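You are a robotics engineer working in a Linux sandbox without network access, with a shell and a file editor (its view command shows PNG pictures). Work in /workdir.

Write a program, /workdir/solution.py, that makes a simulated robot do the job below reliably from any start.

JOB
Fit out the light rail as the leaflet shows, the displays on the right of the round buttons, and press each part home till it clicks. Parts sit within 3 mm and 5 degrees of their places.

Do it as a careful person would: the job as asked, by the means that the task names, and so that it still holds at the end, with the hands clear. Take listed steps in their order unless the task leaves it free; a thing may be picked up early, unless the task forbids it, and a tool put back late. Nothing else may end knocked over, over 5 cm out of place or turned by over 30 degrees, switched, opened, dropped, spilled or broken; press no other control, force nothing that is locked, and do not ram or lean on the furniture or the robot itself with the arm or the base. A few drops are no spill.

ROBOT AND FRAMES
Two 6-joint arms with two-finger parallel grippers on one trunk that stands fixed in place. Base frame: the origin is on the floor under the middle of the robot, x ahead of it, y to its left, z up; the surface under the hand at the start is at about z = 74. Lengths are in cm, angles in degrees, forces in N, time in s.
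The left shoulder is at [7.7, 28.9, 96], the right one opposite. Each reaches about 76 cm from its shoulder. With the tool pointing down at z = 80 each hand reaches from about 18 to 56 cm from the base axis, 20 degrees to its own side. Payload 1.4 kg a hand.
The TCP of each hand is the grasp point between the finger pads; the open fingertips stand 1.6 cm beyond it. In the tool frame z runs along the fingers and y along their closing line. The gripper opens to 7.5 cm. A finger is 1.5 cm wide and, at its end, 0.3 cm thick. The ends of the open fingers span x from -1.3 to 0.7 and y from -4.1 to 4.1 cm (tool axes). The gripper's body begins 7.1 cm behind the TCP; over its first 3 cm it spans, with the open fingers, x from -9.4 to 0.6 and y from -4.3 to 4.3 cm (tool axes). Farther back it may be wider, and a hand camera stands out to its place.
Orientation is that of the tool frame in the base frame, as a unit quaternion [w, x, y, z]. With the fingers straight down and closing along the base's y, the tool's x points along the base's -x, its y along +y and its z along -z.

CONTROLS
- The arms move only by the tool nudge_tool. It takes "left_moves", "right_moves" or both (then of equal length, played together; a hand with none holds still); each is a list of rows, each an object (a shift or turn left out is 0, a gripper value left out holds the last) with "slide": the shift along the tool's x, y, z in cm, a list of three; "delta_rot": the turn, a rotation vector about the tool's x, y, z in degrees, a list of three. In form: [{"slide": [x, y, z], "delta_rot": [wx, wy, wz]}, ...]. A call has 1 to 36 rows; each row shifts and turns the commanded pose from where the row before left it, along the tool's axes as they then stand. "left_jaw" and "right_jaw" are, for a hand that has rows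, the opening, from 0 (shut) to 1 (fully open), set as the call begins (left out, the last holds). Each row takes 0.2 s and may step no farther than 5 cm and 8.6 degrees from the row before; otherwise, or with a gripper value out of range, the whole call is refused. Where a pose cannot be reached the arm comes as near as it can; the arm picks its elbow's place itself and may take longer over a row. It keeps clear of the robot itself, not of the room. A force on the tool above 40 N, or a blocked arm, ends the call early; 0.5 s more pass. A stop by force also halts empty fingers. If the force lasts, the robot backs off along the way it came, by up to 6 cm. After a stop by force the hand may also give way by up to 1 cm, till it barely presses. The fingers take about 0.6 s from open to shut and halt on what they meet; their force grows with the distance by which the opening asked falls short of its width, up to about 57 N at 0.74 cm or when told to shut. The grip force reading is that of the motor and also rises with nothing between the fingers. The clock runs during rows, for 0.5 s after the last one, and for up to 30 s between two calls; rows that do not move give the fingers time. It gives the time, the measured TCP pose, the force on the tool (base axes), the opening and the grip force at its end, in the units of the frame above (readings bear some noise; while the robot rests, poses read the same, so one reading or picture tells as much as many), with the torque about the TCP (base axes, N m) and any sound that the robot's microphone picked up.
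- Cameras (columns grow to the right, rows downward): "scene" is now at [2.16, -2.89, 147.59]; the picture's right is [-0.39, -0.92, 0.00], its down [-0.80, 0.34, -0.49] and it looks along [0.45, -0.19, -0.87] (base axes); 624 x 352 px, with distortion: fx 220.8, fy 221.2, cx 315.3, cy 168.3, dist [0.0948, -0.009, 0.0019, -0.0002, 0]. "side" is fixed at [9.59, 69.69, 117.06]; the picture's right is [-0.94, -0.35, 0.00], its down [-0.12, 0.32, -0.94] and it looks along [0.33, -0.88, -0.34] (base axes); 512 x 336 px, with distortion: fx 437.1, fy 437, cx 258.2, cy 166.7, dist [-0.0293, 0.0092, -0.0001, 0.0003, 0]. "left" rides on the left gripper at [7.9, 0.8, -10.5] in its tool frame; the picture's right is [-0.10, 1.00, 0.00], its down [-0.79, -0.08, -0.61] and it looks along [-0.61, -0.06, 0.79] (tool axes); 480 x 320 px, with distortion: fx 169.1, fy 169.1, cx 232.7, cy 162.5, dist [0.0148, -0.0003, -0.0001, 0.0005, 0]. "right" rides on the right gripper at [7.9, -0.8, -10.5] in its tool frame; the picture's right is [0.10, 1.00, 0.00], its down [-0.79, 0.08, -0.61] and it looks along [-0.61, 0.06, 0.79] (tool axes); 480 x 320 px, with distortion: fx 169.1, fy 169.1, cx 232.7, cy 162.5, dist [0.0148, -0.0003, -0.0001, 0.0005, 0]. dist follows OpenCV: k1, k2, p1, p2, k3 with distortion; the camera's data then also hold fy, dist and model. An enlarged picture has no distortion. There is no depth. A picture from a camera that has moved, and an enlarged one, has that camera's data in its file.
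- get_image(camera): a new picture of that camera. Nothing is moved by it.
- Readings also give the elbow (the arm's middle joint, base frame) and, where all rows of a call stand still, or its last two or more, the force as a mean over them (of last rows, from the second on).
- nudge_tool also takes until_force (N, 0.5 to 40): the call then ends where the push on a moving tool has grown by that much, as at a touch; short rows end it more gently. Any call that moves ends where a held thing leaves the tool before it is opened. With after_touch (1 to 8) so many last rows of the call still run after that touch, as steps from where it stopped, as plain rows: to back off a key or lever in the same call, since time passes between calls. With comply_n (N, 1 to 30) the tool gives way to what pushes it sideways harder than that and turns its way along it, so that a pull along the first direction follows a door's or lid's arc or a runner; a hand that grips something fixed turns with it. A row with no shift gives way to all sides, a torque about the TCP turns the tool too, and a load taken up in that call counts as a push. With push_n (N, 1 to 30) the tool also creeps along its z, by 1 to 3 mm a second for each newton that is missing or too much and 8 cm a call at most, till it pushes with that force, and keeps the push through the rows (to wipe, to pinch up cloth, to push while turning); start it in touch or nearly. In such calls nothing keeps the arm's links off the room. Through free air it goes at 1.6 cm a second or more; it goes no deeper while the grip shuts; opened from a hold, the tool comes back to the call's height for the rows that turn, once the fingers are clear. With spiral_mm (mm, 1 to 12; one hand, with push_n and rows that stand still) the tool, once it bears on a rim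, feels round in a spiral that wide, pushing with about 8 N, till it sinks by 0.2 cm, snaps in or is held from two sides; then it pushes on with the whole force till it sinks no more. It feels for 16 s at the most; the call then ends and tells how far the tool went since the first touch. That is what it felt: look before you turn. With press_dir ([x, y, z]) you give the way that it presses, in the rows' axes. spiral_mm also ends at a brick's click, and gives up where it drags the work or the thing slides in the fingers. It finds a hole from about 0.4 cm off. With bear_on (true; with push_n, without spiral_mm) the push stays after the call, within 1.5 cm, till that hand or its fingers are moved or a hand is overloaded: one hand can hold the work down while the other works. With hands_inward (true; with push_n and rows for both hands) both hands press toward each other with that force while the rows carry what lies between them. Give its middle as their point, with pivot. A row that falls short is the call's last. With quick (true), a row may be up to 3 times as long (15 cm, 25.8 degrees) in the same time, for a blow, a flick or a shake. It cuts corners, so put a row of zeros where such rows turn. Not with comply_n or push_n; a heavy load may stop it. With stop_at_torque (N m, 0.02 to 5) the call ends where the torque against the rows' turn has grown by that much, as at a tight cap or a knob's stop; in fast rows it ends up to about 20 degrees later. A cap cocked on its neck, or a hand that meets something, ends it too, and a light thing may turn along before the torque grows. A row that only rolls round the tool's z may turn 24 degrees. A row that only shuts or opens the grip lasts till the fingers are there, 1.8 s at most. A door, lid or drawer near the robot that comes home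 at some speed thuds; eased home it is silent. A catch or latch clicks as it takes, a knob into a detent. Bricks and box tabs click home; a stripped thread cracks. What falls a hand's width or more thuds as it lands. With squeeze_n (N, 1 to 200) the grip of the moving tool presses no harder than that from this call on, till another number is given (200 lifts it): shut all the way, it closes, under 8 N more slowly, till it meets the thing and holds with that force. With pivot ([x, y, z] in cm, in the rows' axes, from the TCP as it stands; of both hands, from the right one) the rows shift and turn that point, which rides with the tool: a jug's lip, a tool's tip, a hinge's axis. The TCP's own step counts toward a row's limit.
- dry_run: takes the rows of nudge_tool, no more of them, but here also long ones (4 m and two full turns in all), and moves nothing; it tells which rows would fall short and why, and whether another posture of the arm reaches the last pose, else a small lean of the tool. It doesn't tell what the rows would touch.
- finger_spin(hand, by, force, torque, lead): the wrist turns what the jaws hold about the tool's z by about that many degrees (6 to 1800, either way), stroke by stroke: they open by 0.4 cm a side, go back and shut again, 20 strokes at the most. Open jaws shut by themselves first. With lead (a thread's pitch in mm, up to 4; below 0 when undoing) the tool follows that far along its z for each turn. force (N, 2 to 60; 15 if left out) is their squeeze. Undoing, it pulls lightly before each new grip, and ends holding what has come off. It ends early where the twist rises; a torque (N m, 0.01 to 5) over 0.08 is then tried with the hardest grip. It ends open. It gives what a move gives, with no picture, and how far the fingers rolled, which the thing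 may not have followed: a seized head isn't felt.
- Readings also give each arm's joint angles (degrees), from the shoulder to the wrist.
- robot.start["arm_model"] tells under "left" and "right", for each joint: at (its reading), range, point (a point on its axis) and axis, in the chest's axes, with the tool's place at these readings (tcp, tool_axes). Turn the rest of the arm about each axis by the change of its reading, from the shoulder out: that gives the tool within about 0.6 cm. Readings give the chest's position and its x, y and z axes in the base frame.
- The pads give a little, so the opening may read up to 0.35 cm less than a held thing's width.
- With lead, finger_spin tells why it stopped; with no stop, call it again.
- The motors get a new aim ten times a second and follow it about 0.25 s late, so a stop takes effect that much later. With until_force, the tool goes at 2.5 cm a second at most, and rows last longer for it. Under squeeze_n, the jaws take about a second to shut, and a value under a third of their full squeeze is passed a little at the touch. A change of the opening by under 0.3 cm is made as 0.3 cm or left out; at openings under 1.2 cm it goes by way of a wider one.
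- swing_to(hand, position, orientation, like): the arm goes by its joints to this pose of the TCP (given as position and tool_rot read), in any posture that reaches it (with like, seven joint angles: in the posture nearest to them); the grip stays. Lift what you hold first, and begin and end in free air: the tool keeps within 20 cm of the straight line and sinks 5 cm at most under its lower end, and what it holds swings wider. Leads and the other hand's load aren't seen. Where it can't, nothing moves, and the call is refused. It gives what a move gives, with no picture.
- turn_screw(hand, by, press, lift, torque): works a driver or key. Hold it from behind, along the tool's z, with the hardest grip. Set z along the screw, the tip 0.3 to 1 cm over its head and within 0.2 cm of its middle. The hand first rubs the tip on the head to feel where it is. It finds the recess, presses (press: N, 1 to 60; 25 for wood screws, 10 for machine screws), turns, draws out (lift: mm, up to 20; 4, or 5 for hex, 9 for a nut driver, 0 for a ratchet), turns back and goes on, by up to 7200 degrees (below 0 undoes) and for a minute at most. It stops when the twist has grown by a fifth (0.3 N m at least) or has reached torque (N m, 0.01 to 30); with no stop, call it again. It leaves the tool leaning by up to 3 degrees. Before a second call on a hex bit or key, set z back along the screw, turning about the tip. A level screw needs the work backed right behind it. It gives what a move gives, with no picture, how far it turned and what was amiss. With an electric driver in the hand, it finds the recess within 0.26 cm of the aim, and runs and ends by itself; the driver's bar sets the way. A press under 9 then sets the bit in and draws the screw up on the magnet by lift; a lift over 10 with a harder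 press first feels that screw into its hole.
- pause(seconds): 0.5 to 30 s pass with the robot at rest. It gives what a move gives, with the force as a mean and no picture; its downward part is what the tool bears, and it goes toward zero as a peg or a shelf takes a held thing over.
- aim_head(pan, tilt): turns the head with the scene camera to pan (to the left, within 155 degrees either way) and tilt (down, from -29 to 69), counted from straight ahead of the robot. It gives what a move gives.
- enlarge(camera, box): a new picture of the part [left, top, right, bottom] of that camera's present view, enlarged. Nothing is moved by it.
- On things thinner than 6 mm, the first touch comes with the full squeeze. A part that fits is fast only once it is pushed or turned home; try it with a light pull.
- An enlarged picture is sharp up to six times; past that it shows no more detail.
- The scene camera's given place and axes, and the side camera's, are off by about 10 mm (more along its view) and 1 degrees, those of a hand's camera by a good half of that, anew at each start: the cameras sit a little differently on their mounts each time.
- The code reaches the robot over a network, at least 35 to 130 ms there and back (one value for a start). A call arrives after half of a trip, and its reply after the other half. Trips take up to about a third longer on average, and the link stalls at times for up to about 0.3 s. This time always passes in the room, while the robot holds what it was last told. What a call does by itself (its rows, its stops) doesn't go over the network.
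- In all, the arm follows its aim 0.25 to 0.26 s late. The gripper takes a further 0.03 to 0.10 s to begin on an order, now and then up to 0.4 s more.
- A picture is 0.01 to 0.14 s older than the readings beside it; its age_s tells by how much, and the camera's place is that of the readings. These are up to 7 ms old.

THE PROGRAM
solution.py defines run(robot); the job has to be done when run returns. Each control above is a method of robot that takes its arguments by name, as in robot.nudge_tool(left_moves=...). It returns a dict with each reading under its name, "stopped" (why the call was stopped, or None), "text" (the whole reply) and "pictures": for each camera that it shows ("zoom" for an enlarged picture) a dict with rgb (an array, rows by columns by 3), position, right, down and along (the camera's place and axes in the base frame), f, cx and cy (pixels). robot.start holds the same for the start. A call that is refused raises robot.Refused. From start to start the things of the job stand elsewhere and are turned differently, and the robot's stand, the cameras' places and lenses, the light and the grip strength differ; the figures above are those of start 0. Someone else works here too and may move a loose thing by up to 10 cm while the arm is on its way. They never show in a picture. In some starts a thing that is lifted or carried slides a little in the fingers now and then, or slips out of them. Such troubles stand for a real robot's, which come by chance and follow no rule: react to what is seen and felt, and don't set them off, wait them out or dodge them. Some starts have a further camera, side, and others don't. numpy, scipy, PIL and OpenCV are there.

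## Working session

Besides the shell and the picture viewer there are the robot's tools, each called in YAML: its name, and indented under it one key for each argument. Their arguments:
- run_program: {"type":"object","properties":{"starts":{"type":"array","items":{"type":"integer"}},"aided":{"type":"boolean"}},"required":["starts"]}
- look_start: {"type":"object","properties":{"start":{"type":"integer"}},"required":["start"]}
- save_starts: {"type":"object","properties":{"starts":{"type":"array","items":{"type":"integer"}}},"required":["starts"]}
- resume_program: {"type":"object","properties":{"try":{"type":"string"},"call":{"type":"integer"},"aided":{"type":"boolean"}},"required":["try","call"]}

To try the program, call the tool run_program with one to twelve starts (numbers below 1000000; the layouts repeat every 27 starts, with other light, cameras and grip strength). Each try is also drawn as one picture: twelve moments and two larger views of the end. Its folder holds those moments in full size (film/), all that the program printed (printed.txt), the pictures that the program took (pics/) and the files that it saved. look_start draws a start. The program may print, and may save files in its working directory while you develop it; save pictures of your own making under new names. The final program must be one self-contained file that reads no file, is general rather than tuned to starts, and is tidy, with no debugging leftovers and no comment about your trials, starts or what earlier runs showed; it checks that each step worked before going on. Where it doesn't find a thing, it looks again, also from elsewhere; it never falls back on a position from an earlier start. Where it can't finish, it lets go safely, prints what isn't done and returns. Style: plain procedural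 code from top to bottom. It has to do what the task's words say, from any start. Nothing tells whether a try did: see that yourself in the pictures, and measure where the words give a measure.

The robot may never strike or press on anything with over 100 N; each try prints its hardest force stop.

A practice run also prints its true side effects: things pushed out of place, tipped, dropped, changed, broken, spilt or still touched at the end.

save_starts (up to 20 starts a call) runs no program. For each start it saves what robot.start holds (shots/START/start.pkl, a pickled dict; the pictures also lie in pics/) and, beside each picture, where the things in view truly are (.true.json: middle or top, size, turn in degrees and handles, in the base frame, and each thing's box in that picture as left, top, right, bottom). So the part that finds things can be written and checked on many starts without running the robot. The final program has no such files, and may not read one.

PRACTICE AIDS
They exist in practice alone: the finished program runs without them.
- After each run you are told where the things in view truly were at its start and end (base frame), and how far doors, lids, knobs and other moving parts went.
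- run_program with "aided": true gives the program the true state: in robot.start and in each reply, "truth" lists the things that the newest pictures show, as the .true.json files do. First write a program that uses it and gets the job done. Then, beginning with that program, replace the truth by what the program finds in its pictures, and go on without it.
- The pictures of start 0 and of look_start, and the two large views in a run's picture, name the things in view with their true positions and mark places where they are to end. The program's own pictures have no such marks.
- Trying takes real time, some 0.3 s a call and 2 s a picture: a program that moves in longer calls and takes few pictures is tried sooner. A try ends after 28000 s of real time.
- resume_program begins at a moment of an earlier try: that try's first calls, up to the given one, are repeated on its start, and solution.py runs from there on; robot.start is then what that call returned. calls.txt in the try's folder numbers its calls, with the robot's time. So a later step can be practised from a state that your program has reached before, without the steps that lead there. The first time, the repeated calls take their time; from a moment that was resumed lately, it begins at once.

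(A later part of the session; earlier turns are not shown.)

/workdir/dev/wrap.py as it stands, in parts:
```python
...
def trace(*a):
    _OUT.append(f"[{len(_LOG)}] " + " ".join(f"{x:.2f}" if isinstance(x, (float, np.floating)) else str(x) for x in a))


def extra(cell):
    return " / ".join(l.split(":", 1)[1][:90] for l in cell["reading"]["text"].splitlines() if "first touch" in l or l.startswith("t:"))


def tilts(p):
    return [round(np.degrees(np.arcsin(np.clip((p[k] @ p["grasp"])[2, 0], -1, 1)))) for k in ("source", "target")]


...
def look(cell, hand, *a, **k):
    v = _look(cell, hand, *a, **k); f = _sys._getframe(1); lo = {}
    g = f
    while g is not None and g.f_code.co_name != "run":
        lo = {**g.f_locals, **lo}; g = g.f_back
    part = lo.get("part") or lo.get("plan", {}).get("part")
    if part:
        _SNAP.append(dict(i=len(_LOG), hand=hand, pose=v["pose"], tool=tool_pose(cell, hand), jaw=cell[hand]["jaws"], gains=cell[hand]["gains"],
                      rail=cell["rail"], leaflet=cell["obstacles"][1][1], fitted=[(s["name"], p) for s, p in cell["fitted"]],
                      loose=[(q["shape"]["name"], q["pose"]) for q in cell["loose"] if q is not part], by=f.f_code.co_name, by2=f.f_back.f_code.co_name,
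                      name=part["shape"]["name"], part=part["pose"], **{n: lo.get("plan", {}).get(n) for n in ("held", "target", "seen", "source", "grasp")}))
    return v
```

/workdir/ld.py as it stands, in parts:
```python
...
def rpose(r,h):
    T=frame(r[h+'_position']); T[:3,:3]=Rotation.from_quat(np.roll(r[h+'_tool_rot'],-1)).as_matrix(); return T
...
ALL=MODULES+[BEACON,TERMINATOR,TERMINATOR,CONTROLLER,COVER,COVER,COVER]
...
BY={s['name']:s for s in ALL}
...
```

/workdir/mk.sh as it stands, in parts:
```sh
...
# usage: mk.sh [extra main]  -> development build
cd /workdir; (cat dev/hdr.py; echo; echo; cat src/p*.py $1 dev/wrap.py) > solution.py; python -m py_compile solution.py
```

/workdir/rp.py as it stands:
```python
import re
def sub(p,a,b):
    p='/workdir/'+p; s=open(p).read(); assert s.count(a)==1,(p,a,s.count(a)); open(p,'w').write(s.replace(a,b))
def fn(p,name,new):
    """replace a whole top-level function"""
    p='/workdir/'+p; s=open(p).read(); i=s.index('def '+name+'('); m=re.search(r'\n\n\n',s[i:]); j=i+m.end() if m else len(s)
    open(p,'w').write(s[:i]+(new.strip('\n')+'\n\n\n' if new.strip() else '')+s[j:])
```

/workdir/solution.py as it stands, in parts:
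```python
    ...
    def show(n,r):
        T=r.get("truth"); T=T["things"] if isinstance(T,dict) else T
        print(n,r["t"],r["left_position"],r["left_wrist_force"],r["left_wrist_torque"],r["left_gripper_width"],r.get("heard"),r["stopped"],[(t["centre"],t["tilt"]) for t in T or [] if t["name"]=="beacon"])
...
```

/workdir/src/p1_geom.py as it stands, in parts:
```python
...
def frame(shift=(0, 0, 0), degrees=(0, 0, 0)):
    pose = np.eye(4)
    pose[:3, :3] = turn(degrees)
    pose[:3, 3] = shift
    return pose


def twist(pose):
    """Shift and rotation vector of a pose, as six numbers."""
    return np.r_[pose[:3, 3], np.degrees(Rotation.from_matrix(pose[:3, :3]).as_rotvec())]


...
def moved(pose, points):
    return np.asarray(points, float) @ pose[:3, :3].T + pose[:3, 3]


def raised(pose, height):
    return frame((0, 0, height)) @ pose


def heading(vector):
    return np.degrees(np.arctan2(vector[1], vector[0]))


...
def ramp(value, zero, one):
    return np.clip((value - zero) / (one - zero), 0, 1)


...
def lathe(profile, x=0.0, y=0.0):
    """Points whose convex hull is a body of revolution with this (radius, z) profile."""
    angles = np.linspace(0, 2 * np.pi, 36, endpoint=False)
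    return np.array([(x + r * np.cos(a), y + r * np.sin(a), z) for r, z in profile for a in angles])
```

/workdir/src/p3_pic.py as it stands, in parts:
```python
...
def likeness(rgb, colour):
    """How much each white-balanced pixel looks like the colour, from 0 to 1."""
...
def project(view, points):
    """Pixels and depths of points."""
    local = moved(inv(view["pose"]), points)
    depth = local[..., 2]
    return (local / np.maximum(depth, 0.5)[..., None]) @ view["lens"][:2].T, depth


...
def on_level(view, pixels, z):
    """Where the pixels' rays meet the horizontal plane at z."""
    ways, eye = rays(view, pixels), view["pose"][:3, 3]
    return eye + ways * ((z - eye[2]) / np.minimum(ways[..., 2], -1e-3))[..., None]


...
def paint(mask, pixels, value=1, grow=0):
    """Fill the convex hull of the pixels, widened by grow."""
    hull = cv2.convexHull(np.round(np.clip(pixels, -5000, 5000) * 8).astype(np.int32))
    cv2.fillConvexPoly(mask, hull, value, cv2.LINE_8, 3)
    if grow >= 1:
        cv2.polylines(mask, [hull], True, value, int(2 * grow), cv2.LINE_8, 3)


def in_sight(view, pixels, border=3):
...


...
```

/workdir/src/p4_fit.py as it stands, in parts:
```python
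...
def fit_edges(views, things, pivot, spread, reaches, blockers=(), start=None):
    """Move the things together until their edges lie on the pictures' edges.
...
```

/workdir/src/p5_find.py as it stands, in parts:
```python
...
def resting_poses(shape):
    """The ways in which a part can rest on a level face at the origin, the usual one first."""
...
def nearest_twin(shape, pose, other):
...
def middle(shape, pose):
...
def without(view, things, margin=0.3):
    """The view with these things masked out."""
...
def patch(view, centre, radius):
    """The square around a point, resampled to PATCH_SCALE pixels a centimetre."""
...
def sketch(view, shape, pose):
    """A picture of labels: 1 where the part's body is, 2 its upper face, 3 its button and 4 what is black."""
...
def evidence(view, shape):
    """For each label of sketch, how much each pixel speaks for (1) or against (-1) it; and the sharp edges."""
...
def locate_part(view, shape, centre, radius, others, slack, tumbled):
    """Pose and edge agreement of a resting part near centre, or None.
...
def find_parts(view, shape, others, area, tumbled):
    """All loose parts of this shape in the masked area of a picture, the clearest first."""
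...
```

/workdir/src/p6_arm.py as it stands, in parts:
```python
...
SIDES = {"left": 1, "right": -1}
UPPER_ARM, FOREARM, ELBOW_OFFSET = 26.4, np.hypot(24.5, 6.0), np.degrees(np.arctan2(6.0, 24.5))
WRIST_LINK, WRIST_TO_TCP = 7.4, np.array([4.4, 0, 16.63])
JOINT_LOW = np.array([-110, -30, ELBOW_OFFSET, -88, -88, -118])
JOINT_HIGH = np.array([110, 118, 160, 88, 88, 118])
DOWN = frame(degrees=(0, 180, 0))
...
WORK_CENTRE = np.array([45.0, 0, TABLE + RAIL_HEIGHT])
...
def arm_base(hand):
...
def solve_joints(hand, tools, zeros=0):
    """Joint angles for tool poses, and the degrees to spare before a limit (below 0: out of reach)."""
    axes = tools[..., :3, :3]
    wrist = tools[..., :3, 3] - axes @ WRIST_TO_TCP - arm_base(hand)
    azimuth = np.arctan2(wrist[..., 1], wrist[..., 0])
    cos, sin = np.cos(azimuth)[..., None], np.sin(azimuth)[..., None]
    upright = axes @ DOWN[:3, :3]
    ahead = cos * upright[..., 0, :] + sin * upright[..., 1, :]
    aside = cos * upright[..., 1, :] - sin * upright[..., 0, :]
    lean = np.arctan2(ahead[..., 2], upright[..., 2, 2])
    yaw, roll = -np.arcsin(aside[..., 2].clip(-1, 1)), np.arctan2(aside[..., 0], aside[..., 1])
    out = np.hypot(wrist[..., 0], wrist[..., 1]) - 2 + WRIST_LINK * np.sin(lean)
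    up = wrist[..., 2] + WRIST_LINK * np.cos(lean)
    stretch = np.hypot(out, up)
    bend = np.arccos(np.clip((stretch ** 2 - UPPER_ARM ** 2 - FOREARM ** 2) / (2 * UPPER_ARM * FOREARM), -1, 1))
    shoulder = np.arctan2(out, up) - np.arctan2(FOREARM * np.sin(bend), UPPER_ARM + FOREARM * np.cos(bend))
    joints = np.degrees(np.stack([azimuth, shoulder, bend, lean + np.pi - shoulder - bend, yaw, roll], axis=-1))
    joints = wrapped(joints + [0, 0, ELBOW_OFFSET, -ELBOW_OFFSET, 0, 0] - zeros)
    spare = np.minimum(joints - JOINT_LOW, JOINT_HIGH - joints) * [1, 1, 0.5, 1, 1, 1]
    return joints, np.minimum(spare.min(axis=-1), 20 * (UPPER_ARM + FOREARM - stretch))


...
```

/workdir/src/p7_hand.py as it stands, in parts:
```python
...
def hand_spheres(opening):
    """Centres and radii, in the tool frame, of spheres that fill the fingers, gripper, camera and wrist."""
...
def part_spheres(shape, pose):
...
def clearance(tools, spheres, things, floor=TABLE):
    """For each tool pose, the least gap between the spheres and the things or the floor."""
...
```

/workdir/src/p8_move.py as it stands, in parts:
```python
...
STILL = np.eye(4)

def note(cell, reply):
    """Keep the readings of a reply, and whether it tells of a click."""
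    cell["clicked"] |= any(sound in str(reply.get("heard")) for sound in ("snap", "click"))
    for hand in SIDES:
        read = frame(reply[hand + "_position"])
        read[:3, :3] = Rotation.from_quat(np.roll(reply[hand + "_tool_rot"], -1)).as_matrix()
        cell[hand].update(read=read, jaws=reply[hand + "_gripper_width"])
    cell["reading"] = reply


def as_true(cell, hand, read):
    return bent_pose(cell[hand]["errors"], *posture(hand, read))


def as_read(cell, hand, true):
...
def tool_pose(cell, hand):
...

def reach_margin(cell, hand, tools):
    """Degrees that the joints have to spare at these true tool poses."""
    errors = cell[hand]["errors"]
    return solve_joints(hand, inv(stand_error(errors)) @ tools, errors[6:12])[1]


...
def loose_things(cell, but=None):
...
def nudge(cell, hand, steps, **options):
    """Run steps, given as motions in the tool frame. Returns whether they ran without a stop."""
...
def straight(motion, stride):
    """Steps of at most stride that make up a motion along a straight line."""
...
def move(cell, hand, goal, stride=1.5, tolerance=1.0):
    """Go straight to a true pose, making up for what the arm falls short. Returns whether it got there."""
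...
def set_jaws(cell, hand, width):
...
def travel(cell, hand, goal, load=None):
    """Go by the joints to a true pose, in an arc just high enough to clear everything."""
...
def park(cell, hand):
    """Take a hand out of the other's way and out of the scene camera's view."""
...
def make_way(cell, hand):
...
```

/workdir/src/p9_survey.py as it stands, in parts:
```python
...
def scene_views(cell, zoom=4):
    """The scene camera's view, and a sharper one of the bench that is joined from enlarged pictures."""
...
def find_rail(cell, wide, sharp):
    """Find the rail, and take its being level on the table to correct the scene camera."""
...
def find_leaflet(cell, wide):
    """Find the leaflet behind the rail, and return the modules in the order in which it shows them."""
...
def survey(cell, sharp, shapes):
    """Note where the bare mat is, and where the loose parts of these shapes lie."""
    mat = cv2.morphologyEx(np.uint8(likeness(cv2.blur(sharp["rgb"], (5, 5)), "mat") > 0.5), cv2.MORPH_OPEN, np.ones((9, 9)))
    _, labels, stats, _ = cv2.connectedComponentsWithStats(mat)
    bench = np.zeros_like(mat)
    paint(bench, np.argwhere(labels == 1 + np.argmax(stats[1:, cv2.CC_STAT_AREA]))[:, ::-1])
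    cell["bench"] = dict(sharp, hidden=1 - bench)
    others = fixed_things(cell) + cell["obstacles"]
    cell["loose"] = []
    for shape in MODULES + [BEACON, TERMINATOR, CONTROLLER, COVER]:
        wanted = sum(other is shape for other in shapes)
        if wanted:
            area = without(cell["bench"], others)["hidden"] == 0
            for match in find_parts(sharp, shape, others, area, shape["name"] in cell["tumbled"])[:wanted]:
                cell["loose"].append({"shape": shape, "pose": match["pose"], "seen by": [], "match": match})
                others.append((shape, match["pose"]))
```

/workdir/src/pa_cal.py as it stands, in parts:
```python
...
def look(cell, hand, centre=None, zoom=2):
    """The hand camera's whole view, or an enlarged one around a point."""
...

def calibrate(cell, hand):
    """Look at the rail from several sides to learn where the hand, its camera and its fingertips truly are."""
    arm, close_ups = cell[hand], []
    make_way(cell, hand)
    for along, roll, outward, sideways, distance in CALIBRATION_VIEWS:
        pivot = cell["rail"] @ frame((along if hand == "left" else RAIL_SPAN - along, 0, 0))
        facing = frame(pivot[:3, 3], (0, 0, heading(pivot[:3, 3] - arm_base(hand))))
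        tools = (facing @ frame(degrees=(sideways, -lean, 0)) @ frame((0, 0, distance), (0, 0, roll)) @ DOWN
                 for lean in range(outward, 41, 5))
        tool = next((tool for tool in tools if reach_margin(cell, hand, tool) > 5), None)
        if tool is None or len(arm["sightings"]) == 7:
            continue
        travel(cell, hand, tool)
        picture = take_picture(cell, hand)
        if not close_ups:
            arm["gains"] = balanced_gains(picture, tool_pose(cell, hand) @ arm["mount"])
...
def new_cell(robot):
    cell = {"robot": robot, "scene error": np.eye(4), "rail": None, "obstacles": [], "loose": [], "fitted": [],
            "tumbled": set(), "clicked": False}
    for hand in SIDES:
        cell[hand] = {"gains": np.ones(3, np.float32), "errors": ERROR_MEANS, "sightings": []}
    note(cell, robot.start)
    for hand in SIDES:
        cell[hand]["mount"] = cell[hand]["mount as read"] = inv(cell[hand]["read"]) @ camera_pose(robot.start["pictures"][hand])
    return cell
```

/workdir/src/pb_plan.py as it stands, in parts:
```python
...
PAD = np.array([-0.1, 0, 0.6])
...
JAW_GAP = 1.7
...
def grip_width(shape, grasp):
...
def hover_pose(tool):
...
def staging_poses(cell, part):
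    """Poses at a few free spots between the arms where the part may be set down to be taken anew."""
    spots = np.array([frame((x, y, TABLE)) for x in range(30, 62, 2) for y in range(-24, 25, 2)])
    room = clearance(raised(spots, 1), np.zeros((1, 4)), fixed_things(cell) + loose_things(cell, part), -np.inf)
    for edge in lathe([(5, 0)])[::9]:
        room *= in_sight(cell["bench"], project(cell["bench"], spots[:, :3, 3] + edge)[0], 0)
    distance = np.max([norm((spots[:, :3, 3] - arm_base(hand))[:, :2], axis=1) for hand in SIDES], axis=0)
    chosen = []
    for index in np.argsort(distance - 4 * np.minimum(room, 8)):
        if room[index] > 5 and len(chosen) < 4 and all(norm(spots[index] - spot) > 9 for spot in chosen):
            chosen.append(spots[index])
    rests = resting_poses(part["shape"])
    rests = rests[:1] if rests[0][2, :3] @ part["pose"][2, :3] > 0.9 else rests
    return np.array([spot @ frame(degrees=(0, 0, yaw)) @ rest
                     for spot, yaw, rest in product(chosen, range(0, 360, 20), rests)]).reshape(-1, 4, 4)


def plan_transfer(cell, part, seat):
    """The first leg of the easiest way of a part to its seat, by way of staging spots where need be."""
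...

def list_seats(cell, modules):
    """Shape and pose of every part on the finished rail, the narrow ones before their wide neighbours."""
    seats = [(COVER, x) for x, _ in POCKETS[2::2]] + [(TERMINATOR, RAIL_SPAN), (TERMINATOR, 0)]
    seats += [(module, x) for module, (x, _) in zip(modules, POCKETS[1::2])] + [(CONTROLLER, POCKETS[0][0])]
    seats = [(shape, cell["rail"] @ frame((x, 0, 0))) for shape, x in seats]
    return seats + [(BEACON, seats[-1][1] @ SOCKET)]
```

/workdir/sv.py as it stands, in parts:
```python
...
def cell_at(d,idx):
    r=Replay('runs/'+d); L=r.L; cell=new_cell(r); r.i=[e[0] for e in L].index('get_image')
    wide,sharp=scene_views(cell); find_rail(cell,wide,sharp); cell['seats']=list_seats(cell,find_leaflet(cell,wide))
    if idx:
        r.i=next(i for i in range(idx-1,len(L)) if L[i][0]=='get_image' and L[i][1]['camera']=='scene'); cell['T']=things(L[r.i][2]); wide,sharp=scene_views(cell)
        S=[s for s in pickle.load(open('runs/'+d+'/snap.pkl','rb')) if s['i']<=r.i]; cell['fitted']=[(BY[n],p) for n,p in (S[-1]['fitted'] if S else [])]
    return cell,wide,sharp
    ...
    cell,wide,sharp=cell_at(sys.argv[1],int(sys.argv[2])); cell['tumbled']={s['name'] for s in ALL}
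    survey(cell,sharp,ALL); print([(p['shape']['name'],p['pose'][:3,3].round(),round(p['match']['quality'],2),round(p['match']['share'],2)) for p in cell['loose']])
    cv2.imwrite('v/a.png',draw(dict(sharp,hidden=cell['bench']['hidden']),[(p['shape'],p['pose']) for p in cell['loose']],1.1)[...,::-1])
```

View /workdir/v/a.png

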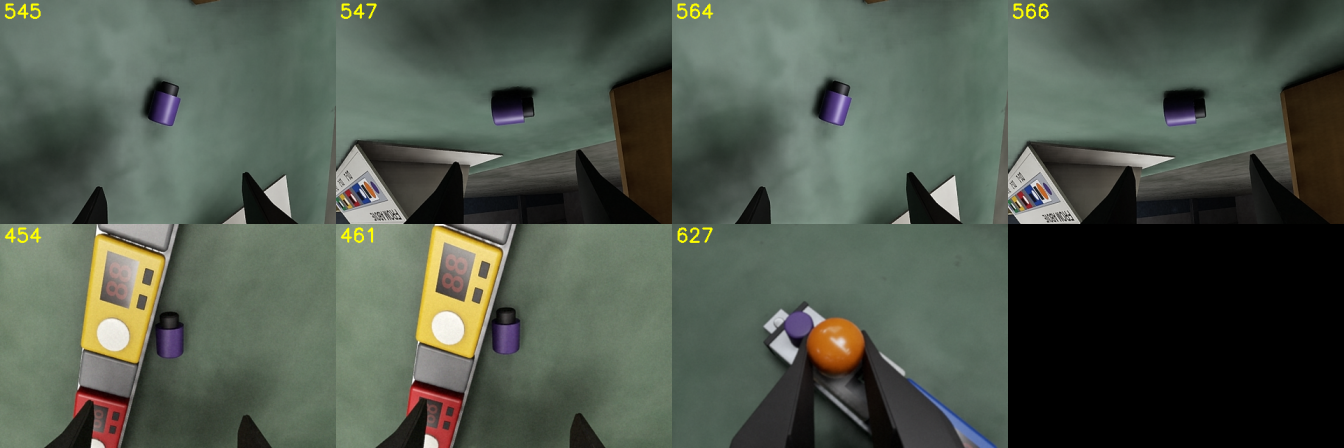

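```bash
cd /workdir && export OMP_NUM_THREADS=1 && cp -r src src_010 && python - <<'E'
from rp import *
# elbow margin
sub('src/p6_arm.py','JOINT_LOW = np.array([-110, -30, ELBOW_OFFSET, -88, -88, -118])','LONGEST_STRETCH = UPPER_ARM + FOREARM - 0.3  # With a straighter elbow the force readings run wild.\nJOINT_LOW = np.array([-110, -30, -90, -88, -88, -118])')
sub('src/p6_arm.py','''    bend = np.arccos(np.clip((stretch ** 2 - UPPER_ARM ** 2 - FOREARM ** 2) / (2 * UPPER_ARM * FOREARM), -1, 1))
''','''    bend = np.arccos((np.clip(stretch, 2, LONGEST_STRETCH) ** 2 - UPPER_ARM ** 2 - FOREARM ** 2) / (2 * UPPER_ARM * FOREARM))
''')
sub('src/p6_arm.py','20 * (UPPER_ARM + FOREARM - stretch))','8 * (LONGEST_STRETCH - stretch))')
sub('src/p6_arm.py','[-110, -30, -90, -88','[-110, -30, 0, -88')
# seats
fn('src/p8_move.py','note','''
def note(cell, reply):
    """Keep the readings of a reply, and what it tells of parts that click in or pop out."""
    heard = str(reply.get("heard"))
    cell["clicked"] |= "snap" in heard or "click" in heard
    cell["upset"] |= "pop" in heard
    for hand in SIDES:
        read = frame(reply[hand + "_position"])
        read[:3, :3] = Rotation.from_quat(np.roll(reply[hand + "_tool_rot"], -1)).as_matrix()
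        cell[hand].update(read=read, jaws=reply[hand + "_gripper_width"])
        for seat in cell["seats"]:
            seat["shaken"] |= "pop" in heard and norm((seat["pose"] - read)[:2, 3]) < 8
    cell["reading"] = reply
''')
fn('src/p8_move.py','fixed_things','''
def open_seats(cell):
    return [seat for seat in cell["seats"] if not seat["filled"]]


def fixed_things(cell, but=None):
    return [(RAIL, cell["rail"])] + [(seat["shape"], seat["pose"]) for seat in cell["seats"] if seat["filled"] and seat is not but]
''')
sub('src/p8_move.py','''def reach_margin(''','''def nearest_hand(point):
    return "left" if point[1] > 0 else "right"


def reach_margin(''')
sub('src/pa_cal.py','''"loose": [], "fitted": [],
            "tumbled": set(), "clicked": False}''','''"loose": [], "seats": [],
            "tumbled": set(), "clicked": False, "upset": False}''')
fn('src/pb_plan.py','list_seats','''
def list_seats(cell, modules):
    """The place of every part on the finished rail, the narrow ones before their wide neighbours."""
    row = [(COVER, x) for x, _ in POCKETS[2::2]] + [(TERMINATOR, RAIL_SPAN), (TERMINATOR, 0)]
    row += [(module, x) for module, (x, _) in zip(modules, POCKETS[1::2])] + [(CONTROLLER, POCKETS[0][0])]
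    places = [(shape, cell["rail"] @ frame((x, 0, 0))) for shape, x in row]
    places.append((BEACON, places[-1][1] @ SOCKET))
    return [{"shape": shape, "pose": pose, "filled": False, "clicked": False, "shaken": False} for shape, pose in places]
''')
fn('src/p9_survey.py','survey','''
def presence(cell, view, seat):
    """How much a picture speaks for (up to 1) or against (down to -1) a seat holding its part."""
    shape = seat["shape"]
    near = patch(view, middle(shape, seat["pose"]), 6)
    labels, maps = sketch(near, shape, seat["pose"]), evidence(near, shape)
    covered = sum(likeness(near["rgb"], colour) for colour in HUES if colour != shape["colour"]) > 0.5
    covered = cv2.morphologyEx(np.uint8(covered), cv2.MORPH_OPEN, np.ones((7, 7)))
    return np.where(covered, 0.25, np.choose(labels, [0] + maps[:5]))[(labels > 0) & (labels != 4)].mean()


def find_stray(cell, shape, others):
    """A rough pose for a part that rests askew or on the rail, from where its colour shows; or None."""
    view = cell["bench"]
    sign = likeness(view["rgb"], shape["colour"]) > 0.5
    if shape["colour"] in HUES:
        others = [(other, pose) for other, pose in others if other is shape or "colour" not in other]
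    else:
        change = np.log((view["rgb"] + 20) / (cell["first look"] + 20))
        sign &= np.abs(change - np.median(change)).max(axis=2) > 0.12
    sign &= without(view, [thing for thing in others if thing[0] is not RAIL], 0.5)["hidden"] == 0
    _, _, stats, pixels = cv2.connectedComponentsWithStats(np.uint8(cv2.blur(np.float32(sign), (11, 11)) > 0.6))
    centres = on_level(view, pixels[1:], TABLE + 1.5)
    sizes = stats[1:, cv2.CC_STAT_AREA] * (project(view, centres)[1] / view["lens"][0, 0]) ** 2
    blobs = [(size, centre) for size, centre in zip(sizes, centres)
             if 1.5 < size < 70 and norm((centre - arm_base(nearest_hand(centre)))[:2]) < 74]
    if not blobs:
        return None
    return frame((*max(blobs, key=lambda blob: blob[0])[1][:2], TABLE)) @ resting_poses(shape)[0]


def survey(cell, sharp):
    """Note where the parts for the open seats lie, and where the mat is free of anything else."""
    mat = cv2.morphologyEx(np.uint8(likeness(cv2.blur(sharp["rgb"], (5, 5)), "mat") > 0.5), cv2.MORPH_OPEN, np.ones((9, 9)))
    _, labels, stats, _ = cv2.connectedComponentsWithStats(mat)
    bench = np.zeros_like(mat)
    paint(bench, np.argwhere(labels == 1 + np.argmax(stats[1:, cv2.CC_STAT_AREA]))[:, ::-1])
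    cell.setdefault("first look", sharp["rgb"])
    cell["bench"], cell["loose"] = dict(sharp, hidden=1 - bench), []
    missing = []
    for shape in MODULES + [BEACON, TERMINATOR, CONTROLLER, COVER]:
        wanted, others = sum(seat["shape"] is shape for seat in open_seats(cell)), fixed_things(cell) + loose_things(cell)
        if wanted:
            area = without(cell["bench"], others)["hidden"] == 0
            matches = find_parts(sharp, shape, others, area, shape["name"] in cell["tumbled"])[:wanted]
            cell["loose"] += [{"shape": shape, "pose": match["pose"], "seen by": [], "match": match} for match in matches]
            missing += [shape] * (wanted - len(matches))
    for shape in missing:
        pose = find_stray(cell, shape, fixed_things(cell) + loose_things(cell))
        trace("STRAY", shape["name"], None if pose is None else pose[:2, 3])
        if pose is not None:
            cell["loose"].append({"shape": shape, "pose": pose, "seen by": []})
    cell["mat"] = dict(sharp, hidden=1 - (mat | without(sharp, loose_things(cell), 0.8)["hidden"]))
''')
sub('src/pb_plan.py','''    for edge in lathe([(5, 0)])[::9]:
        room *= in_sight(cell["bench"], project(cell["bench"], spots[:, :3, 3] + edge)[0], 0)
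''','''    room *= np.mean([in_sight(cell["mat"], project(cell["mat"], spots[:, :3, 3] + point)[0], 0)
                     for point in lathe([(1.5, 0), (3, 0), (4.5, 0)])[::2]], axis=0) > 0.9
''')
E
cat > src/pc_do.py <<'E'
# ---------------------------------------------------------------- taking a part

def leaning_poses(hand, point, leans, rolls):
    """Tool poses at a point, leant outward from the arm's base and rolled."""
    facing = frame(point, (0, 0, heading(point - arm_base(hand))))
    return np.array([facing @ frame(degrees=(0, -lean, 0)) @ frame(degrees=(0, 0, roll)) @ DOWN
                     for lean, roll in product(leans, rolls)])


def seek(cell, hand, part):
    """The best match of a loose part in the hand's camera, near its known place or else farther off; or None."""
    shape, centre = part["shape"], middle(part["shape"], part["pose"])
    others, tumbled = fixed_things(cell) + loose_things(cell, part), shape["name"] in cell["tumbled"]
    match = locate_part(look(cell, hand, centre, 2.4), shape, centre, 3, others, 0.4, tumbled)
    if match is None or match["share"] < 0.6:
        match = locate_part(look(cell, hand), shape, centre, 12, others, 0.4, tumbled)
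        if match is not None:
            centre = middle(shape, match["pose"])
            match = locate_part(look(cell, hand, centre, 2.4), shape, centre, 3, others, 0.4, tumbled)
    return match


def inspect(cell, hand, part, like=DOWN):
    """Find a loose part from steeply above, with the tool turned much like a given pose, or else from another side."""
    shape, centre = part["shape"], middle(part["shape"], part["pose"])
    tools = leaning_poses(hand, centre, range(-15, 61, 15), range(-100, 101, 20))
    tools = np.concatenate([tools @ frame(back) for back in ((-0.7, 0, -11), (3.5, 0, -9))])
    eyes = (tools @ cell[hand]["mount"])[:, :3, 3] - centre
    eyes /= norm(eyes, axis=1, keepdims=True)
    room = clearance(tools, hand_spheres(OPENING), fixed_things(cell) + loose_things(cell, part))
    spare = reach_margin(cell, hand, tools)
    merit = 5 * eyes[:, 2] + 0.3 * (tools[:, :3, :3] * like[:3, :3]).sum(axis=(1, 2)) + np.minimum(spare, 6) + 5 * np.minimum(room, 2)
    make_way(cell, hand)
    set_jaws(cell, hand, OPENING)
    for _ in range(2):
        best = np.argmax(merit)
        if room[best] < 0.8 or spare[best] < -25:
            break
        travel(cell, hand, tools[best])
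        match = seek(cell, hand, part)
        if match is not None:
            trace("  seen", twist(inv(part["pose"]) @ nearest_twin(shape, match["pose"], part["pose"])), match["quality"], match["share"])
            shift = norm(middle(shape, match["pose"]) - centre)
            part["seen by"] = [] if shift > 3 else [hand] + (part["seen by"] if shift < 0.6 else [])
            part["pose"] = match["pose"]
            return True
        merit -= 5 * ramp(eyes @ eyes[best], 0.85, 0.95)
    return False


def holding(cell, plan):
    return abs(cell[plan["hand"]]["jaws"] + 0.1 - grip_width(plan["part"]["shape"], plan["grasp"])) < 0.4


def push(cell, hand, force, steps=(STILL,) * 8, **options):
    """Press straight down with a force."""
    nudge(cell, hand, steps, push_n=force, press_dir=(-tool_pose(cell, hand)[2, :3]).tolist(), **options)


def lift(cell, hand, height):
    move(cell, hand, raised(tool_pose(cell, hand), height), 0.8, 2)


def let_go(cell, hand, part=None):
    """Open the jaws as wide as there is room for, and draw back."""
    tool, others = tool_pose(cell, hand), fixed_things(cell) + loose_things(cell, part)
    widths = np.minimum(cell[hand]["jaws"] + JAW_GAP + np.arange(0, 2.1, 0.5), OPENING)
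    room = np.array([clearance(tool[None], hand_spheres(width), others, -np.inf)[0] for width in widths])
    set_jaws(cell, hand, widths[room > min(room[0], 0.8) - 0.05].max())
    move(cell, hand, hover_pose(tool_pose(cell, hand)))


def track_held(cell, plan, view, doubt):
    """Measure the part's pose in the fingers; only a clearly better fit is taken for a slide."""
    tool = tool_pose(cell, plan["hand"])
    things, pivot = [(plan["part"]["shape"], tool @ plan["held"])], tool @ frame(PAD)
    fit = fit_edges([view], things, pivot, doubt * np.array([1, 0.2, 1, 3, 5, 3]), (0.35, 0.2, 0.12, 0.1))
    trace("  held", twist(inv(pivot) @ fit["motion"] @ pivot), fit["share"], fit["count"])
    if fit["share"] < 0.6:
        spread = np.array([1, 0.05, 1, 0.7, 12, 0.7])
        starts = [pivot @ frame((x, 0, z), (0, pitch, 0)) @ inv(pivot)
                  for x, z, pitch in product((-0.6, 0, 0.6), (-0.3, 0.5), (-12, 0, 12))]
        slid = max((fit_edges([view], things, pivot, spread, (0.4, 0.25, 0.15, 0.1), start=start) for start in starts),
                   key=lambda other: other["share"] - 0.1 * norm(twist(inv(pivot) @ other["motion"] @ pivot) / spread))
        trace("  slid", twist(inv(pivot) @ slid["motion"] @ pivot), slid["share"], slid["count"])
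        if slid["share"] > max(fit["share"] + 0.3, 0.6):
            fit = slid
    plan["held"] = inv(tool) @ fit["motion"] @ tool @ plan["held"]


def look_at_held(cell, plan):
    return look(cell, plan["hand"], middle(plan["part"]["shape"], tool_pose(cell, plan["hand"]) @ plan["held"]))


def grip(cell, plan, tool):
    """Come down to a tool pose, shut the jaws on the part and lift it. Returns whether the hand holds it."""
    hand = plan["hand"]
    set_jaws(cell, hand, grip_width(plan["part"]["shape"], plan["grasp"]) + JAW_GAP)
    if move(cell, hand, raised(tool, 1.2) @ frame((0, 0, -1)), tolerance=0.4):
        move(cell, hand, tool, 0.7, 0.2)
        trace("  at", twist(inv(tool) @ tool_pose(cell, hand)), cell["reading"][hand + "_wrist_force"])
        set_jaws(cell, hand, 0)
    trace("  shut", cell[hand]["jaws"])
    plan["held"] = frame((inv(tool_pose(cell, hand)) @ tool)[:3, 3] * [1, 0, 1]) @ inv(plan["grasp"])
    if holding(cell, plan):
        move(cell, hand, raised(tool, 1.5), 0.7)
        move(cell, hand, hover_pose(tool))
    if holding(cell, plan):
        track_held(cell, plan, look_at_held(cell, plan), 0.25)
    return holding(cell, plan)


def take(cell, plan):
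    """Check that the part still lies as seen, grip it and lift it. Returns whether the hand holds it."""
    hand, part, grasp, source = plan["hand"], plan["part"], plan["grasp"], plan["source"]
    shape, centre = part["shape"], middle(part["shape"], source)
    if not travel(cell, hand, hover_pose(source @ grasp)):
        return False
    fit = fit_edges([look(cell, hand, centre)], [(shape, source)], frame(centre), np.array([0.17, 0.17, 0.3, 0.3, 0.3, 1.5]),
                    (0.6, 0.35, 0.2, 0.15), fixed_things(cell) + loose_things(cell, part))
    trace("  check", twist(inv(frame(centre)) @ fit["motion"] @ frame(centre)), fit["share"])
    if fit["share"] > 0.55:
        source = fit["motion"] @ source
    elif part["seen by"][:2] != [hand, hand]:
        return False
    return grip(cell, plan, source @ grasp)


def set_down(cell, plan, target):
    """Stand the held part on the table. Returns whether it stayed in the fingers till then."""
    hand, part = plan["hand"], plan["part"]
    travel(cell, hand, hover_pose(target @ inv(plan["held"])), (part["shape"], plan["held"]))
    if not holding(cell, plan):
        return False
    track_held(cell, plan, look_at_held(cell, plan), 0.1)
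    move(cell, hand, raised(target @ inv(plan["held"]), 0.9))
    if not holding(cell, plan):
        return False
    push(cell, hand, 2)
    trace("  down", twist(inv(target) @ tool_pose(cell, hand) @ plan["held"]), cell["reading"][hand + "_wrist_force"])
    let_go(cell, hand, part)
    part["pose"] = target
    return True


# ---------------------------------------------------------------- shifting a part that can't be gripped

def fingertip_poses(hand, point, leans):
    """Poses of the shut hand that have its lowest tip at a point."""
    return np.array([tool @ frame((0.3 + 0.8 * np.clip(8 * tool[2, 0], -1, 1), 0, -1.5))
                     for tool in leaning_poses(hand, point, leans, range(-90, 91, 15))])


def touching_pose(cell, hand, point, others):
    """The handiest pose of the shut hand that has its lowest tip at a point, or None."""
    tools = fingertip_poses(hand, point, range(0, 71, 5))
    spare = np.min([reach_margin(cell, hand, poses) for poses in (tools, raised(tools, 2.5), hover_pose(tools))], axis=0)
    room = clearance(tools, hand_spheres(0), others)
    best = np.argmax(0.15 * np.minimum(spare, 10) + 4 * np.minimum(room, 0.8) - tools[:, 2, 2])
    return tools[best] if spare[best] > 1 and room[best] > 0.15 else None


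def drag(cell, part):
    """Draw a part on the table toward the arm or into the open, with the shut fingers laid over its far edge."""
    shape, others = part["shape"], fixed_things(cell) + loose_things(cell, part)
    centre, ways = middle(shape, part["pose"]), lathe([(1, 0)])
    hand = nearest_hand(centre)
    inward = (arm_base(hand) - centre) / norm(arm_base(hand) - centre)
    room = np.min([clearance(np.array([frame(length * way) for way in ways]), part_spheres(shape, part["pose"]), others, -np.inf)
                   for length in (1.5, 3, 5)], axis=0)
    way = ways[np.argmax(np.minimum(room, 1.5) + 3 * np.maximum(ways @ inward, 0.5))]
    to_edge = np.min((shape["high"] - shape["low"]) / 2 / (np.abs(way @ part["pose"][:3, :3]) + 1e-6))
    top = moved(part["pose"], shape["body"])[:, 2].max()
    tools = (touching_pose(cell, hand, np.r_[(centre - offset * way)[:2], top], others)
             for offset in np.arange(to_edge + 1.2, -0.6 * to_edge, -0.4))
    tool = next((tool for tool in tools if tool is not None), None)
    trace("  drag", way, None if tool is None else (tool[:3, 3] - centre, solve_joints(hand, tool)))
    if tool is None:
        return
    cell["tumbled"].add(shape["name"])
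    make_way(cell, hand)
    set_jaws(cell, hand, 0)
    if travel(cell, hand, hover_pose(tool)) and move(cell, hand, raised(tool, 0.6), tolerance=0.3):
        push(cell, hand, 2)
        push(cell, hand, 2, straight(inv(tool) @ frame(5.5 * way) @ tool, 0.4))
        part["pose"] = frame(4 * way) @ part["pose"]
    lift(cell, hand, 4)


def place_on_rail(cell, part):
    """Where on the rail the part would be, if the scene camera saw it lying there rather than on the table."""
    pixel = project(cell["bench"], middle(part["shape"], part["pose"]))[0]
    return moved(inv(cell["rail"]), on_level(cell["bench"], pixel, TABLE + RAIL_HEIGHT + 1))


def sweep(cell, part):
    """Push a part that has fallen on or against the rail off it, with the shut fingers."""
    along, across, _ = place_on_rail(cell, part)
    side = np.sign(across) if abs(across) > 1.5 else 1 if cell["rail"][0, 3] < WORK_CENTRE[0] else -1
    start, way = moved(cell["rail"], (along, across - 5 * side, 0)), side * cell["rail"][:3, 1]
    hand, length, others = nearest_hand(start), 10.5 - side * across, fixed_things(cell) + loose_things(cell, part)
    stances = fingertip_poses(hand, start, range(0, 41, 10))
    options = []
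    for aside, height in product(np.arange(-2, 2.1, 0.5), np.arange(0.7, 3.2, 0.6)):
        tools = frame(cell["rail"][:3, :3] @ (aside, 0, height)) @ stances
        path = [frame(step * way) @ tools for step in np.linspace(0, length, 6)]
        room = np.min([clearance(poses, hand_spheres(0), others) for poses in path], axis=0)
        spare = np.min([reach_margin(cell, hand, poses) for poses in path + [hover_pose(tools)]], axis=0)
        merit = 12 * np.minimum(room, 0.45) + 0.3 * np.minimum(spare, 8) + np.abs(tools[:, :3, 1] @ way) - height - 0.4 * aside ** 2
        options.append((merit.max(), tools[np.argmax(merit)]))
    tool = max(options, key=lambda option: option[0])[1]
    trace("  sweep", along, across, side, twist(inv(cell["rail"]) @ tool)[:3])
    make_way(cell, hand)
    set_jaws(cell, hand, 0)
    if travel(cell, hand, hover_pose(tool)) and move(cell, hand, tool, 0.7, 0.25):
        nudge(cell, hand, straight(inv(tool) @ frame(length * way) @ tool, 0.4), until_force=20)
    lift(cell, hand, 5)


# ---------------------------------------------------------------- fitting a part

def sight_rail(cell, views, place, seen, doubt, blockers):
    """Where the pictures show a place on the rail that was last seen at a given pose."""
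    things = [(shape, seen @ inv(place) @ pose) for shape, pose in fixed_things(cell)]
    fit = fit_edges(views, things, seen, doubt * np.array([1, 1, 1, 2, 2, 2]), (doubt + 0.15, 0.25, 0.15, 0.1), blockers)
    trace("  rail", twist(inv(place) @ fit["motion"] @ seen), fit["share"], fit["count"])
    return fit["motion"] @ seen


def sight_seat(cell, plan, doubt):
    """Measure the held part and its seat in the same pictures. Returns how far the part is beside and above home."""
    hand, shape, place = plan["hand"], plan["part"]["shape"], plan["target"]
    views = [look(cell, hand), look(cell, hand, moved(place, (0, 0, 1)))]
    track_held(cell, plan, views[1], 0.06)
    pose = tool_pose(cell, hand) @ plan["held"]
    blockers = [(shape, pose), (shape, pose @ frame((0, 0, -PLUG)))] + loose_things(cell, plan["part"])
    plan["seen"] = sight_rail(cell, views, place, plan["seen"], doubt, blockers)
    trace("  off", twist(inv(plan["seen"]) @ pose))
    offset = (inv(plan["seen"]) @ pose)[:3, 3]
    return norm(offset[:2]), offset[2]


def line_up(cell, plan):
    """Bring the held part just above its seat by eye. Returns whether it is there."""
    hand, plan["seen"] = plan["hand"], plan["target"]
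    hover = hover_pose(raised(plan["target"], 1) @ inv(plan["held"]))
    if not (travel(cell, hand, hover, (plan["part"]["shape"], plan["held"])) and holding(cell, plan)):
        return False
    sight_seat(cell, plan, 0.4)
    for height in (2.3, PLUG + 0.5, PLUG + 0.4, PLUG + 0.4):
        if not (move(cell, hand, raised(plan["seen"], height) @ inv(plan["held"]), 1) and holding(cell, plan)):
            return False
        beside, above = sight_seat(cell, plan, 0.08)
        if above < PLUG + 0.7 and beside < 0.1:
            break
    return beside < 0.45


def sits_in(cell, plan):
    return holding(cell, plan) and max(sight_seat(cell, plan, 0.3)) < 0.45


def insert(cell, plan):
    """Push the held part into its seat. Returns whether it went in; cell["clicked"] tells if it is home."""
    hand = plan["hand"]
    for _ in range(2):
        if not line_up(cell, plan):
            return False
        cell["clicked"], upright = False, tool_pose(cell, hand)[2, 2] < -0.9
        push(cell, hand, 14)
        trace("  pushed", twist(inv(plan["seen"]) @ tool_pose(cell, hand) @ plan["held"]), cell["reading"][hand + "_wrist_force"], extra(cell))
        if not cell["clicked"] and (upright or not sits_in(cell, plan)):
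            push(cell, hand, 26, spiral_mm=6)
            trace("  spiral", twist(inv(plan["seen"]) @ tool_pose(cell, hand) @ plan["held"]), cell["reading"][hand + "_wrist_force"], extra(cell))
        push(cell, hand, 3, [STILL] * 4)
        if cell["clicked"] or sits_in(cell, plan):
            return True
        lift(cell, hand, 2)
    return False


def press_home(cell, seat):
    """Press on the part in a seat with the shut fingertips, clear of its button, till it clicks."""
    shape, place = seat["shape"], seat["pose"]
    point = moved(place, (1.0 if len(shape["marks"]) == 2 else 0, 0, shape["high"][2]))
    hand = nearest_hand(point)
    tool = touching_pose(cell, hand, point, fixed_things(cell, seat) + cell["obstacles"])
    if tool is None:
        return
    make_way(cell, hand)
    set_jaws(cell, hand, 0)
    cell["clicked"] = False
    if travel(cell, hand, hover_pose(tool)):
        views = [look(cell, hand), look(cell, hand, point)]
        tool = frame((sight_rail(cell, views, place, place, 0.3, loose_things(cell)) - place)[:3, 3]) @ tool
        if move(cell, hand, raised(tool, 1.2), tolerance=0.25):
            for force in (20, 30, 30):
                if not cell["clicked"]:
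                    push(cell, hand, force)
                    trace("  pressed", force, (tool_pose(cell, hand) - tool)[:3, 3], cell["reading"][hand + "_wrist_force"])
        lift(cell, hand, 3.5)
    seat["clicked"] |= cell["clicked"]


def fit_part(cell, plan, seat):
    """Put the held part into its seat. Returns whether it clicked; if not, the hand holds it again where it can."""
    hand, part = plan["hand"], plan["part"]
    if not insert(cell, plan):
        return False
    tool = tool_pose(cell, hand)
    let_go(cell, hand, part)
    cell["loose"] = [other for other in cell["loose"] if other is not part]
    seat.update(filled=True, clicked=cell["clicked"])
    if not seat["clicked"]:
        press_home(cell, seat)
    if not seat["clicked"]:
        make_way(cell, hand)
        if travel(cell, hand, hover_pose(tool)):
            grip(cell, plan, tool)
        cell["loose"].append(part)
    seat["filled"] = seat["clicked"]
    return seat["filled"]


E
cat > src/pd_job.py <<'E'
# ---------------------------------------------------------------- the job

ROUNDS = 5
AWKWARD = 9.5
HEAD_AIMS = [(-5, 55), (-15, 60), (5, 50)]


def look_over(cell):
    """Park both hands, check the seats that are in doubt and survey the bench anew."""
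    for hand in SIDES:
        park(cell, hand)
    view, finished = scene_views(cell)[1], not open_seats(cell)
    cell["upset"] = False
    for seat in cell["seats"]:
        shown = presence(cell, view, seat)
        if seat["filled"] and (finished or seat["shaken"]) and shown < (-0.1 if seat["shape"]["colour"] in HUES else 0.18):
            trace("GONE", seat["shape"]["name"], shown)
            seat["filled"] = False
            cell["tumbled"].add(seat["shape"]["name"])
        elif not seat["filled"] and seat["shape"]["name"] in cell["tumbled"] and shown > 0.33:
            trace("THERE", seat["shape"]["name"], shown)
            seat["filled"] = True
            press_home(cell, seat)
            seat["filled"] = seat["clicked"]
    survey(cell, view)
    trace("SURVEY", [(p["shape"]["name"], twist(p["pose"]).round().tolist()) for p in cell["loose"] if p["shape"]["name"] in cell["tumbled"]])


def search_by_hand(cell, shape):
    """Look over the bench with the hands' cameras for a part that the scene camera doesn't show."""
    cell["tumbled"].add(shape["name"])
    for y, x in product((-48, -28, -8, 16, 40), (68, 50, 32)):
        part = {"shape": shape, "pose": frame((x, y, TABLE + PLUG)), "seen by": []}
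        if inspect(cell, nearest_hand((x, y)), part):
            cell["loose"].append(part)
            return


def carry(cell, plan, seat):
    """Carry out one leg of a plan. If the part slips away on it, cell["upset"] is set."""
    if take(cell, plan):
        if plan["final"] and fit_part(cell, plan, seat):
            trace("DONE", seat["shape"]["name"])
            return
        if holding(cell, plan) and set_down(cell, plan, plan["source" if plan["final"] else "target"]):
            return
    if "held" in plan:
        trace("LOST")
        let_go(cell, plan["hand"], plan["part"])
        cell["upset"] = True


def fill_seat(cell, seat, patient):
    """Bring a part to the seat and press it home. If patient, one that lies awkwardly is left for later."""
    shape, mishaps, misfits = seat["shape"], [], 0
    for _ in range(12):
        plans = [plan_transfer(cell, part, seat["pose"]) for part in cell["loose"] if part["shape"] is shape]
        plan = min(plans, key=lambda option: option["cost"], default=None)
        if plan is None or (patient and plan["cost"] > AWKWARD and shape["name"] not in cell["tumbled"]):
            return
        part, centre = plan["part"], middle(shape, plan["part"]["pose"])
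        hand = plan["hand"] if np.isfinite(plan["cost"]) else nearest_hand(centre)
        stuck = sum(norm(centre - place) < 2.5 for place in mishaps)
        along, across, _ = place_on_rail(cell, part)
        if stuck % 4 == 2 and abs(across) < 5.5 and -4 < along < RAIL_SPAN + 4:
            sweep(cell, part)
            cell["upset"] = True
        elif stuck and stuck % 2 == 0:
            drag(cell, part)
            cell["upset"] = True
        elif inspect(cell, hand, part, plan["source"] @ plan["grasp"]):
            plan = plan_transfer(cell, part, seat["pose"])
            trace(shape["name"], plan["hand"], plan["cost"], plan["final"], tilts(plan), plan["source"][:2, 3], plan["target"][:2, 3])
            if np.isinf(plan["cost"]):
                mishaps.append(centre)
                drag(cell, part)
            elif part["seen by"][:1] == [plan["hand"]]:
                carry(cell, plan, seat)
                misfits += "seen" in plan and not cell["upset"]
        else:
            trace("UNSEEN", shape["name"])
            cell["upset"] = True
        if cell["upset"]:
            mishaps.append(centre)
            cell["tumbled"].add(shape["name"])
            look_over(cell)
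        if seat["filled"] or misfits == 2 or stuck > 4:
            return


def must_wait(cell, seat, patient):
    """The beacon needs the controller; a module would hem in a cover's open seat beside it."""
    near = [other["shape"] for other in open_seats(cell) if norm((other["pose"] - seat["pose"])[:2, 3]) < 5.5]
    if seat["shape"] is BEACON:
        return any(shape is CONTROLLER for shape in near)
    return patient and seat["shape"] is not COVER and any(shape is COVER for shape in near)


def prepare(cell):
    """Find the rail, the leaflet and the parts, and calibrate both hands. Returns what went wrong, or None."""
    for hand in SIDES:
        park(cell, hand)
    for pan, tilt in HEAD_AIMS:
        cell["robot"].aim_head(pan=pan, tilt=tilt)
        cell["scene error"] = np.eye(4)
        wide, sharp = scene_views(cell)
        modules = find_rail(cell, wide, sharp) and find_leaflet(cell, wide)
        if modules:
            break
    else:
        return "the rail or the leaflet can't be made out"
    cell["seats"] = list_seats(cell, modules)
    survey(cell, sharp)
    for hand in SIDES:
        if not (calibrate(cell, hand, 0) or calibrate(cell, hand, 3)):
            return f"the {hand} hand's camera can't make out the rail"
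        trace(True, cell[hand]["errors"])
    return None


def fit_out(cell):
    """Fill the seats round by round, till every part has clicked and is seen in its place."""
    for round_number in range(ROUNDS):
        for seat in cell["seats"]:
            if not seat["filled"] and not must_wait(cell, seat, round_number < ROUNDS - 2):
                if round_number and not any(part["shape"] is seat["shape"] for part in cell["loose"]):
                    search_by_hand(cell, seat["shape"])
                fill_seat(cell, seat, round_number == 0)
        if not open_seats(cell):
            for seat in cell["seats"]:
                if seat["shaken"] and seat["shape"] is not CONTROLLER:  # The controller is pressed through the beacon.
                    seat["shaken"] = False
                    press_home(cell, seat)
        look_over(cell)
        if not open_seats(cell):
            return None
    return "still to be fitted: " + ", ".join(seat["shape"]["name"] for seat in open_seats(cell))


def run(robot):
    cell = new_cell(robot)
    trouble = prepare(cell) or fit_out(cell)
    print(f"Not done: {trouble}." if trouble else "Done: every part has clicked home on the rail.")
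    trace("OPEN", trouble)
E
python - <<'E'
from rp import *
sub('src/pa_cal.py','def calibrate(cell, hand):','def calibrate(cell, hand, farther):')
sub('src/pa_cal.py','frame((0, 0, distance), (0, 0, roll))','frame((0, 0, distance + farther), (0, 0, roll))')
sub('dev/wrap.py','for s, p in cell["fitted"]]','for s, p in fixed_things(cell)[1:]]')
sub('dev/wrap.py','''    part = lo.get("part") or lo.get("plan", {}).get("part")''','''    part = lo.get("part") or (lo.get("plan") or {}).get("part")''')
E
./mk.sh
```

```text
(no output)
```

```bash
cd /workdir && export OMP_NUM_THREADS=1 && cat > dev/drop.py <<'E'


_line_up = line_up; _rng = np.random.default_rng(); _n = [0]


def line_up(cell, plan):
    if _n[0] < 6 and _rng.random() < 0.38:
        goal = frame((_rng.normal() * 1.3, _rng.normal() * 5, 0)) @ hover_pose(plan["target"] @ frame(degrees=(0, 0, _rng.uniform(-20, 20))) @ inv(plan["held"]))
        if reach_margin(cell, plan["hand"], goal) > 2:
            _n[0] += 1
            travel(cell, plan["hand"], goal, (plan["part"]["shape"], plan["held"]))
            set_jaws(cell, plan["hand"], OPENING)
            trace("DROP", plan["part"]["shape"]["name"])
            return False
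    return _line_up(cell, plan)
E
python - <<'E'
from rp import *
sub('sv.py',"""cell['fitted']=[(BY[n],p) for n,p in (S[-1]['fitted'] if S else [])]""","""F=S[-1]['fitted'] if S else []
        for q in cell['seats']: q['filled']=any(norm((p-q['pose'])[:3,3])<1 for n,p in F)""")
sub('sv.py',"""survey(cell,sharp,ALL); print([(p['shape']['name'],p['pose'][:3,3].round(),round(p['match']['quality'],2),round(p['match']['share'],2)) for p in cell['loose']])""","""survey(cell,sharp); print([(p['shape']['name'],p['pose'][:3,3].round().tolist(),'match' in p and np.round([p['match']['quality'],p['match']['share']],2).tolist()) for p in cell['loose']]); print(np.round([presence(cell,sharp,q) for q in cell['seats']],2))""")
sub('sv.py',"""find_leaflet(cell,wide))
""","""find_leaflet(cell,wide)); cell['first look']=sharp['rgb']
""")
sub('sv.py',"hidden=cell['bench']['hidden']","hidden=cell['mat']['hidden']")
E
cat > fk.py <<'E'
__name__='x'; exec(open("sv.py").read())
class Fake:
    def __init__(s,r): s.start=r.start; s.x=dict(r.start)
    def nudge_tool(s,**k):
        h='left' if 'left_moves' in k else 'right'; T=rpose(s.x,h)
        for r in k[h+'_moves']:
            assert norm(r['slide'])<=5 and norm(r['delta_rot'])<=8.6; T=T@frame(r['slide'],r['delta_rot'])
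        s.x=dict(s.x,stopped=None,**{h+'_position':T[:3,3],h+'_tool_rot':np.roll(Rotation.from_matrix(T[:3,:3]).as_quat(),1)})
        if h+'_jaw' in k: s.x[h+'_gripper_width']=7.5*k[h+'_jaw']
        return s.x
cell,wide,sharp=cell_at('010_start11',517); cell['tumbled']={'green module'}
cell['seats'][3]['filled']=False
survey(cell,sharp); print([(p['shape']['name'],p['pose'][:2,3].round()) for p in cell['loose']]); print(np.round([presence(cell,sharp,q) for q in cell['seats']],2))
for sh in MODULES+[BEACON,TERMINATOR,CONTROLLER,COVER]:
    p=find_stray(cell,sh,fixed_things(cell)+loose_things(cell)); q=find_stray(cell,sh,fixed_things(cell)+cell['obstacles']); print(sh['name'],p if p is None else p[:2,3],q if q is None else q[:2,3])
cell['robot']=Fake(cell['robot'])
for h in SIDES: cell[h]['errors']=ERROR_MEANS*0
for x,y in ((49,-22),(50,15),(47,-5)):
    part={'shape':COVER,'pose':frame((x,y,74.8)),'seen by':[]}; t=time.time(); sweep(cell,part); print(time.time()-t); t=time.time(); drag(cell,part); print(time.time()-t)
drag(cell,cell['loose'][0]); print(len(staging_poses(cell,cell['loose'][1])))
E
python fk.py
```

```text
leaflet 0.67 1.00
[('green module', array([ 42., -19.])), ('beacon', array([68., 33.])), ('end terminator', array([ 34., -26.])), ('zone controller', array([55.,  4.]))]
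[ 0.88  0.85  0.79 -1.    0.65  0.68  0.64  0.73 -0.71 -0.01 -0.99]
blue module None None
red module [50.06   8.306] [50.06   8.306]
yellow module [48.034 15.958] [48.034 15.958]
green module None [ 41.692 -19.608]
beacon None [66.099 35.151]
end terminator None [ 32.985 -24.894]
zone controller None None
blank cover None None
  sweep 41.93 -0.11 -1 [42.228  4.871  4.   ]
0.7122533321380615
  drag [-0.985 -0.174  0.   ] (array([2.627, 0.768, 2.11 ]), (array([  5.465,  54.172,  72.484,  53.344,   0.   , -84.957]), np.float64(33.04307582971701)))
0.08124399185180664
  sweep 5.90 0.82 -1 [6.181 5.726 2.2  ]
0.7175545692443848
  drag [-0.94   0.342  0.   ] (array([ 2.725, -0.673,  2.11 ]), (array([-23.647,  61.518,  58.235,  60.246,   0.   , -85.244]), np.float64(27.753532824005134)))
0.08732914924621582
  sweep 25.38 -2.08 -1.00 [25.249  2.698  3.999]
0.7177174091339111
  drag [-0.866 -0.5    0.   ] None
0.11724042892456055
  drag [-0.985  0.174  0.   ] (array([ 1.967, -0.072,  3.5  ]), (array([  9.306,  35.954, 101.085,  42.962,   0.   , -83.901]), np.float64(29.45773228654403)))
72
```

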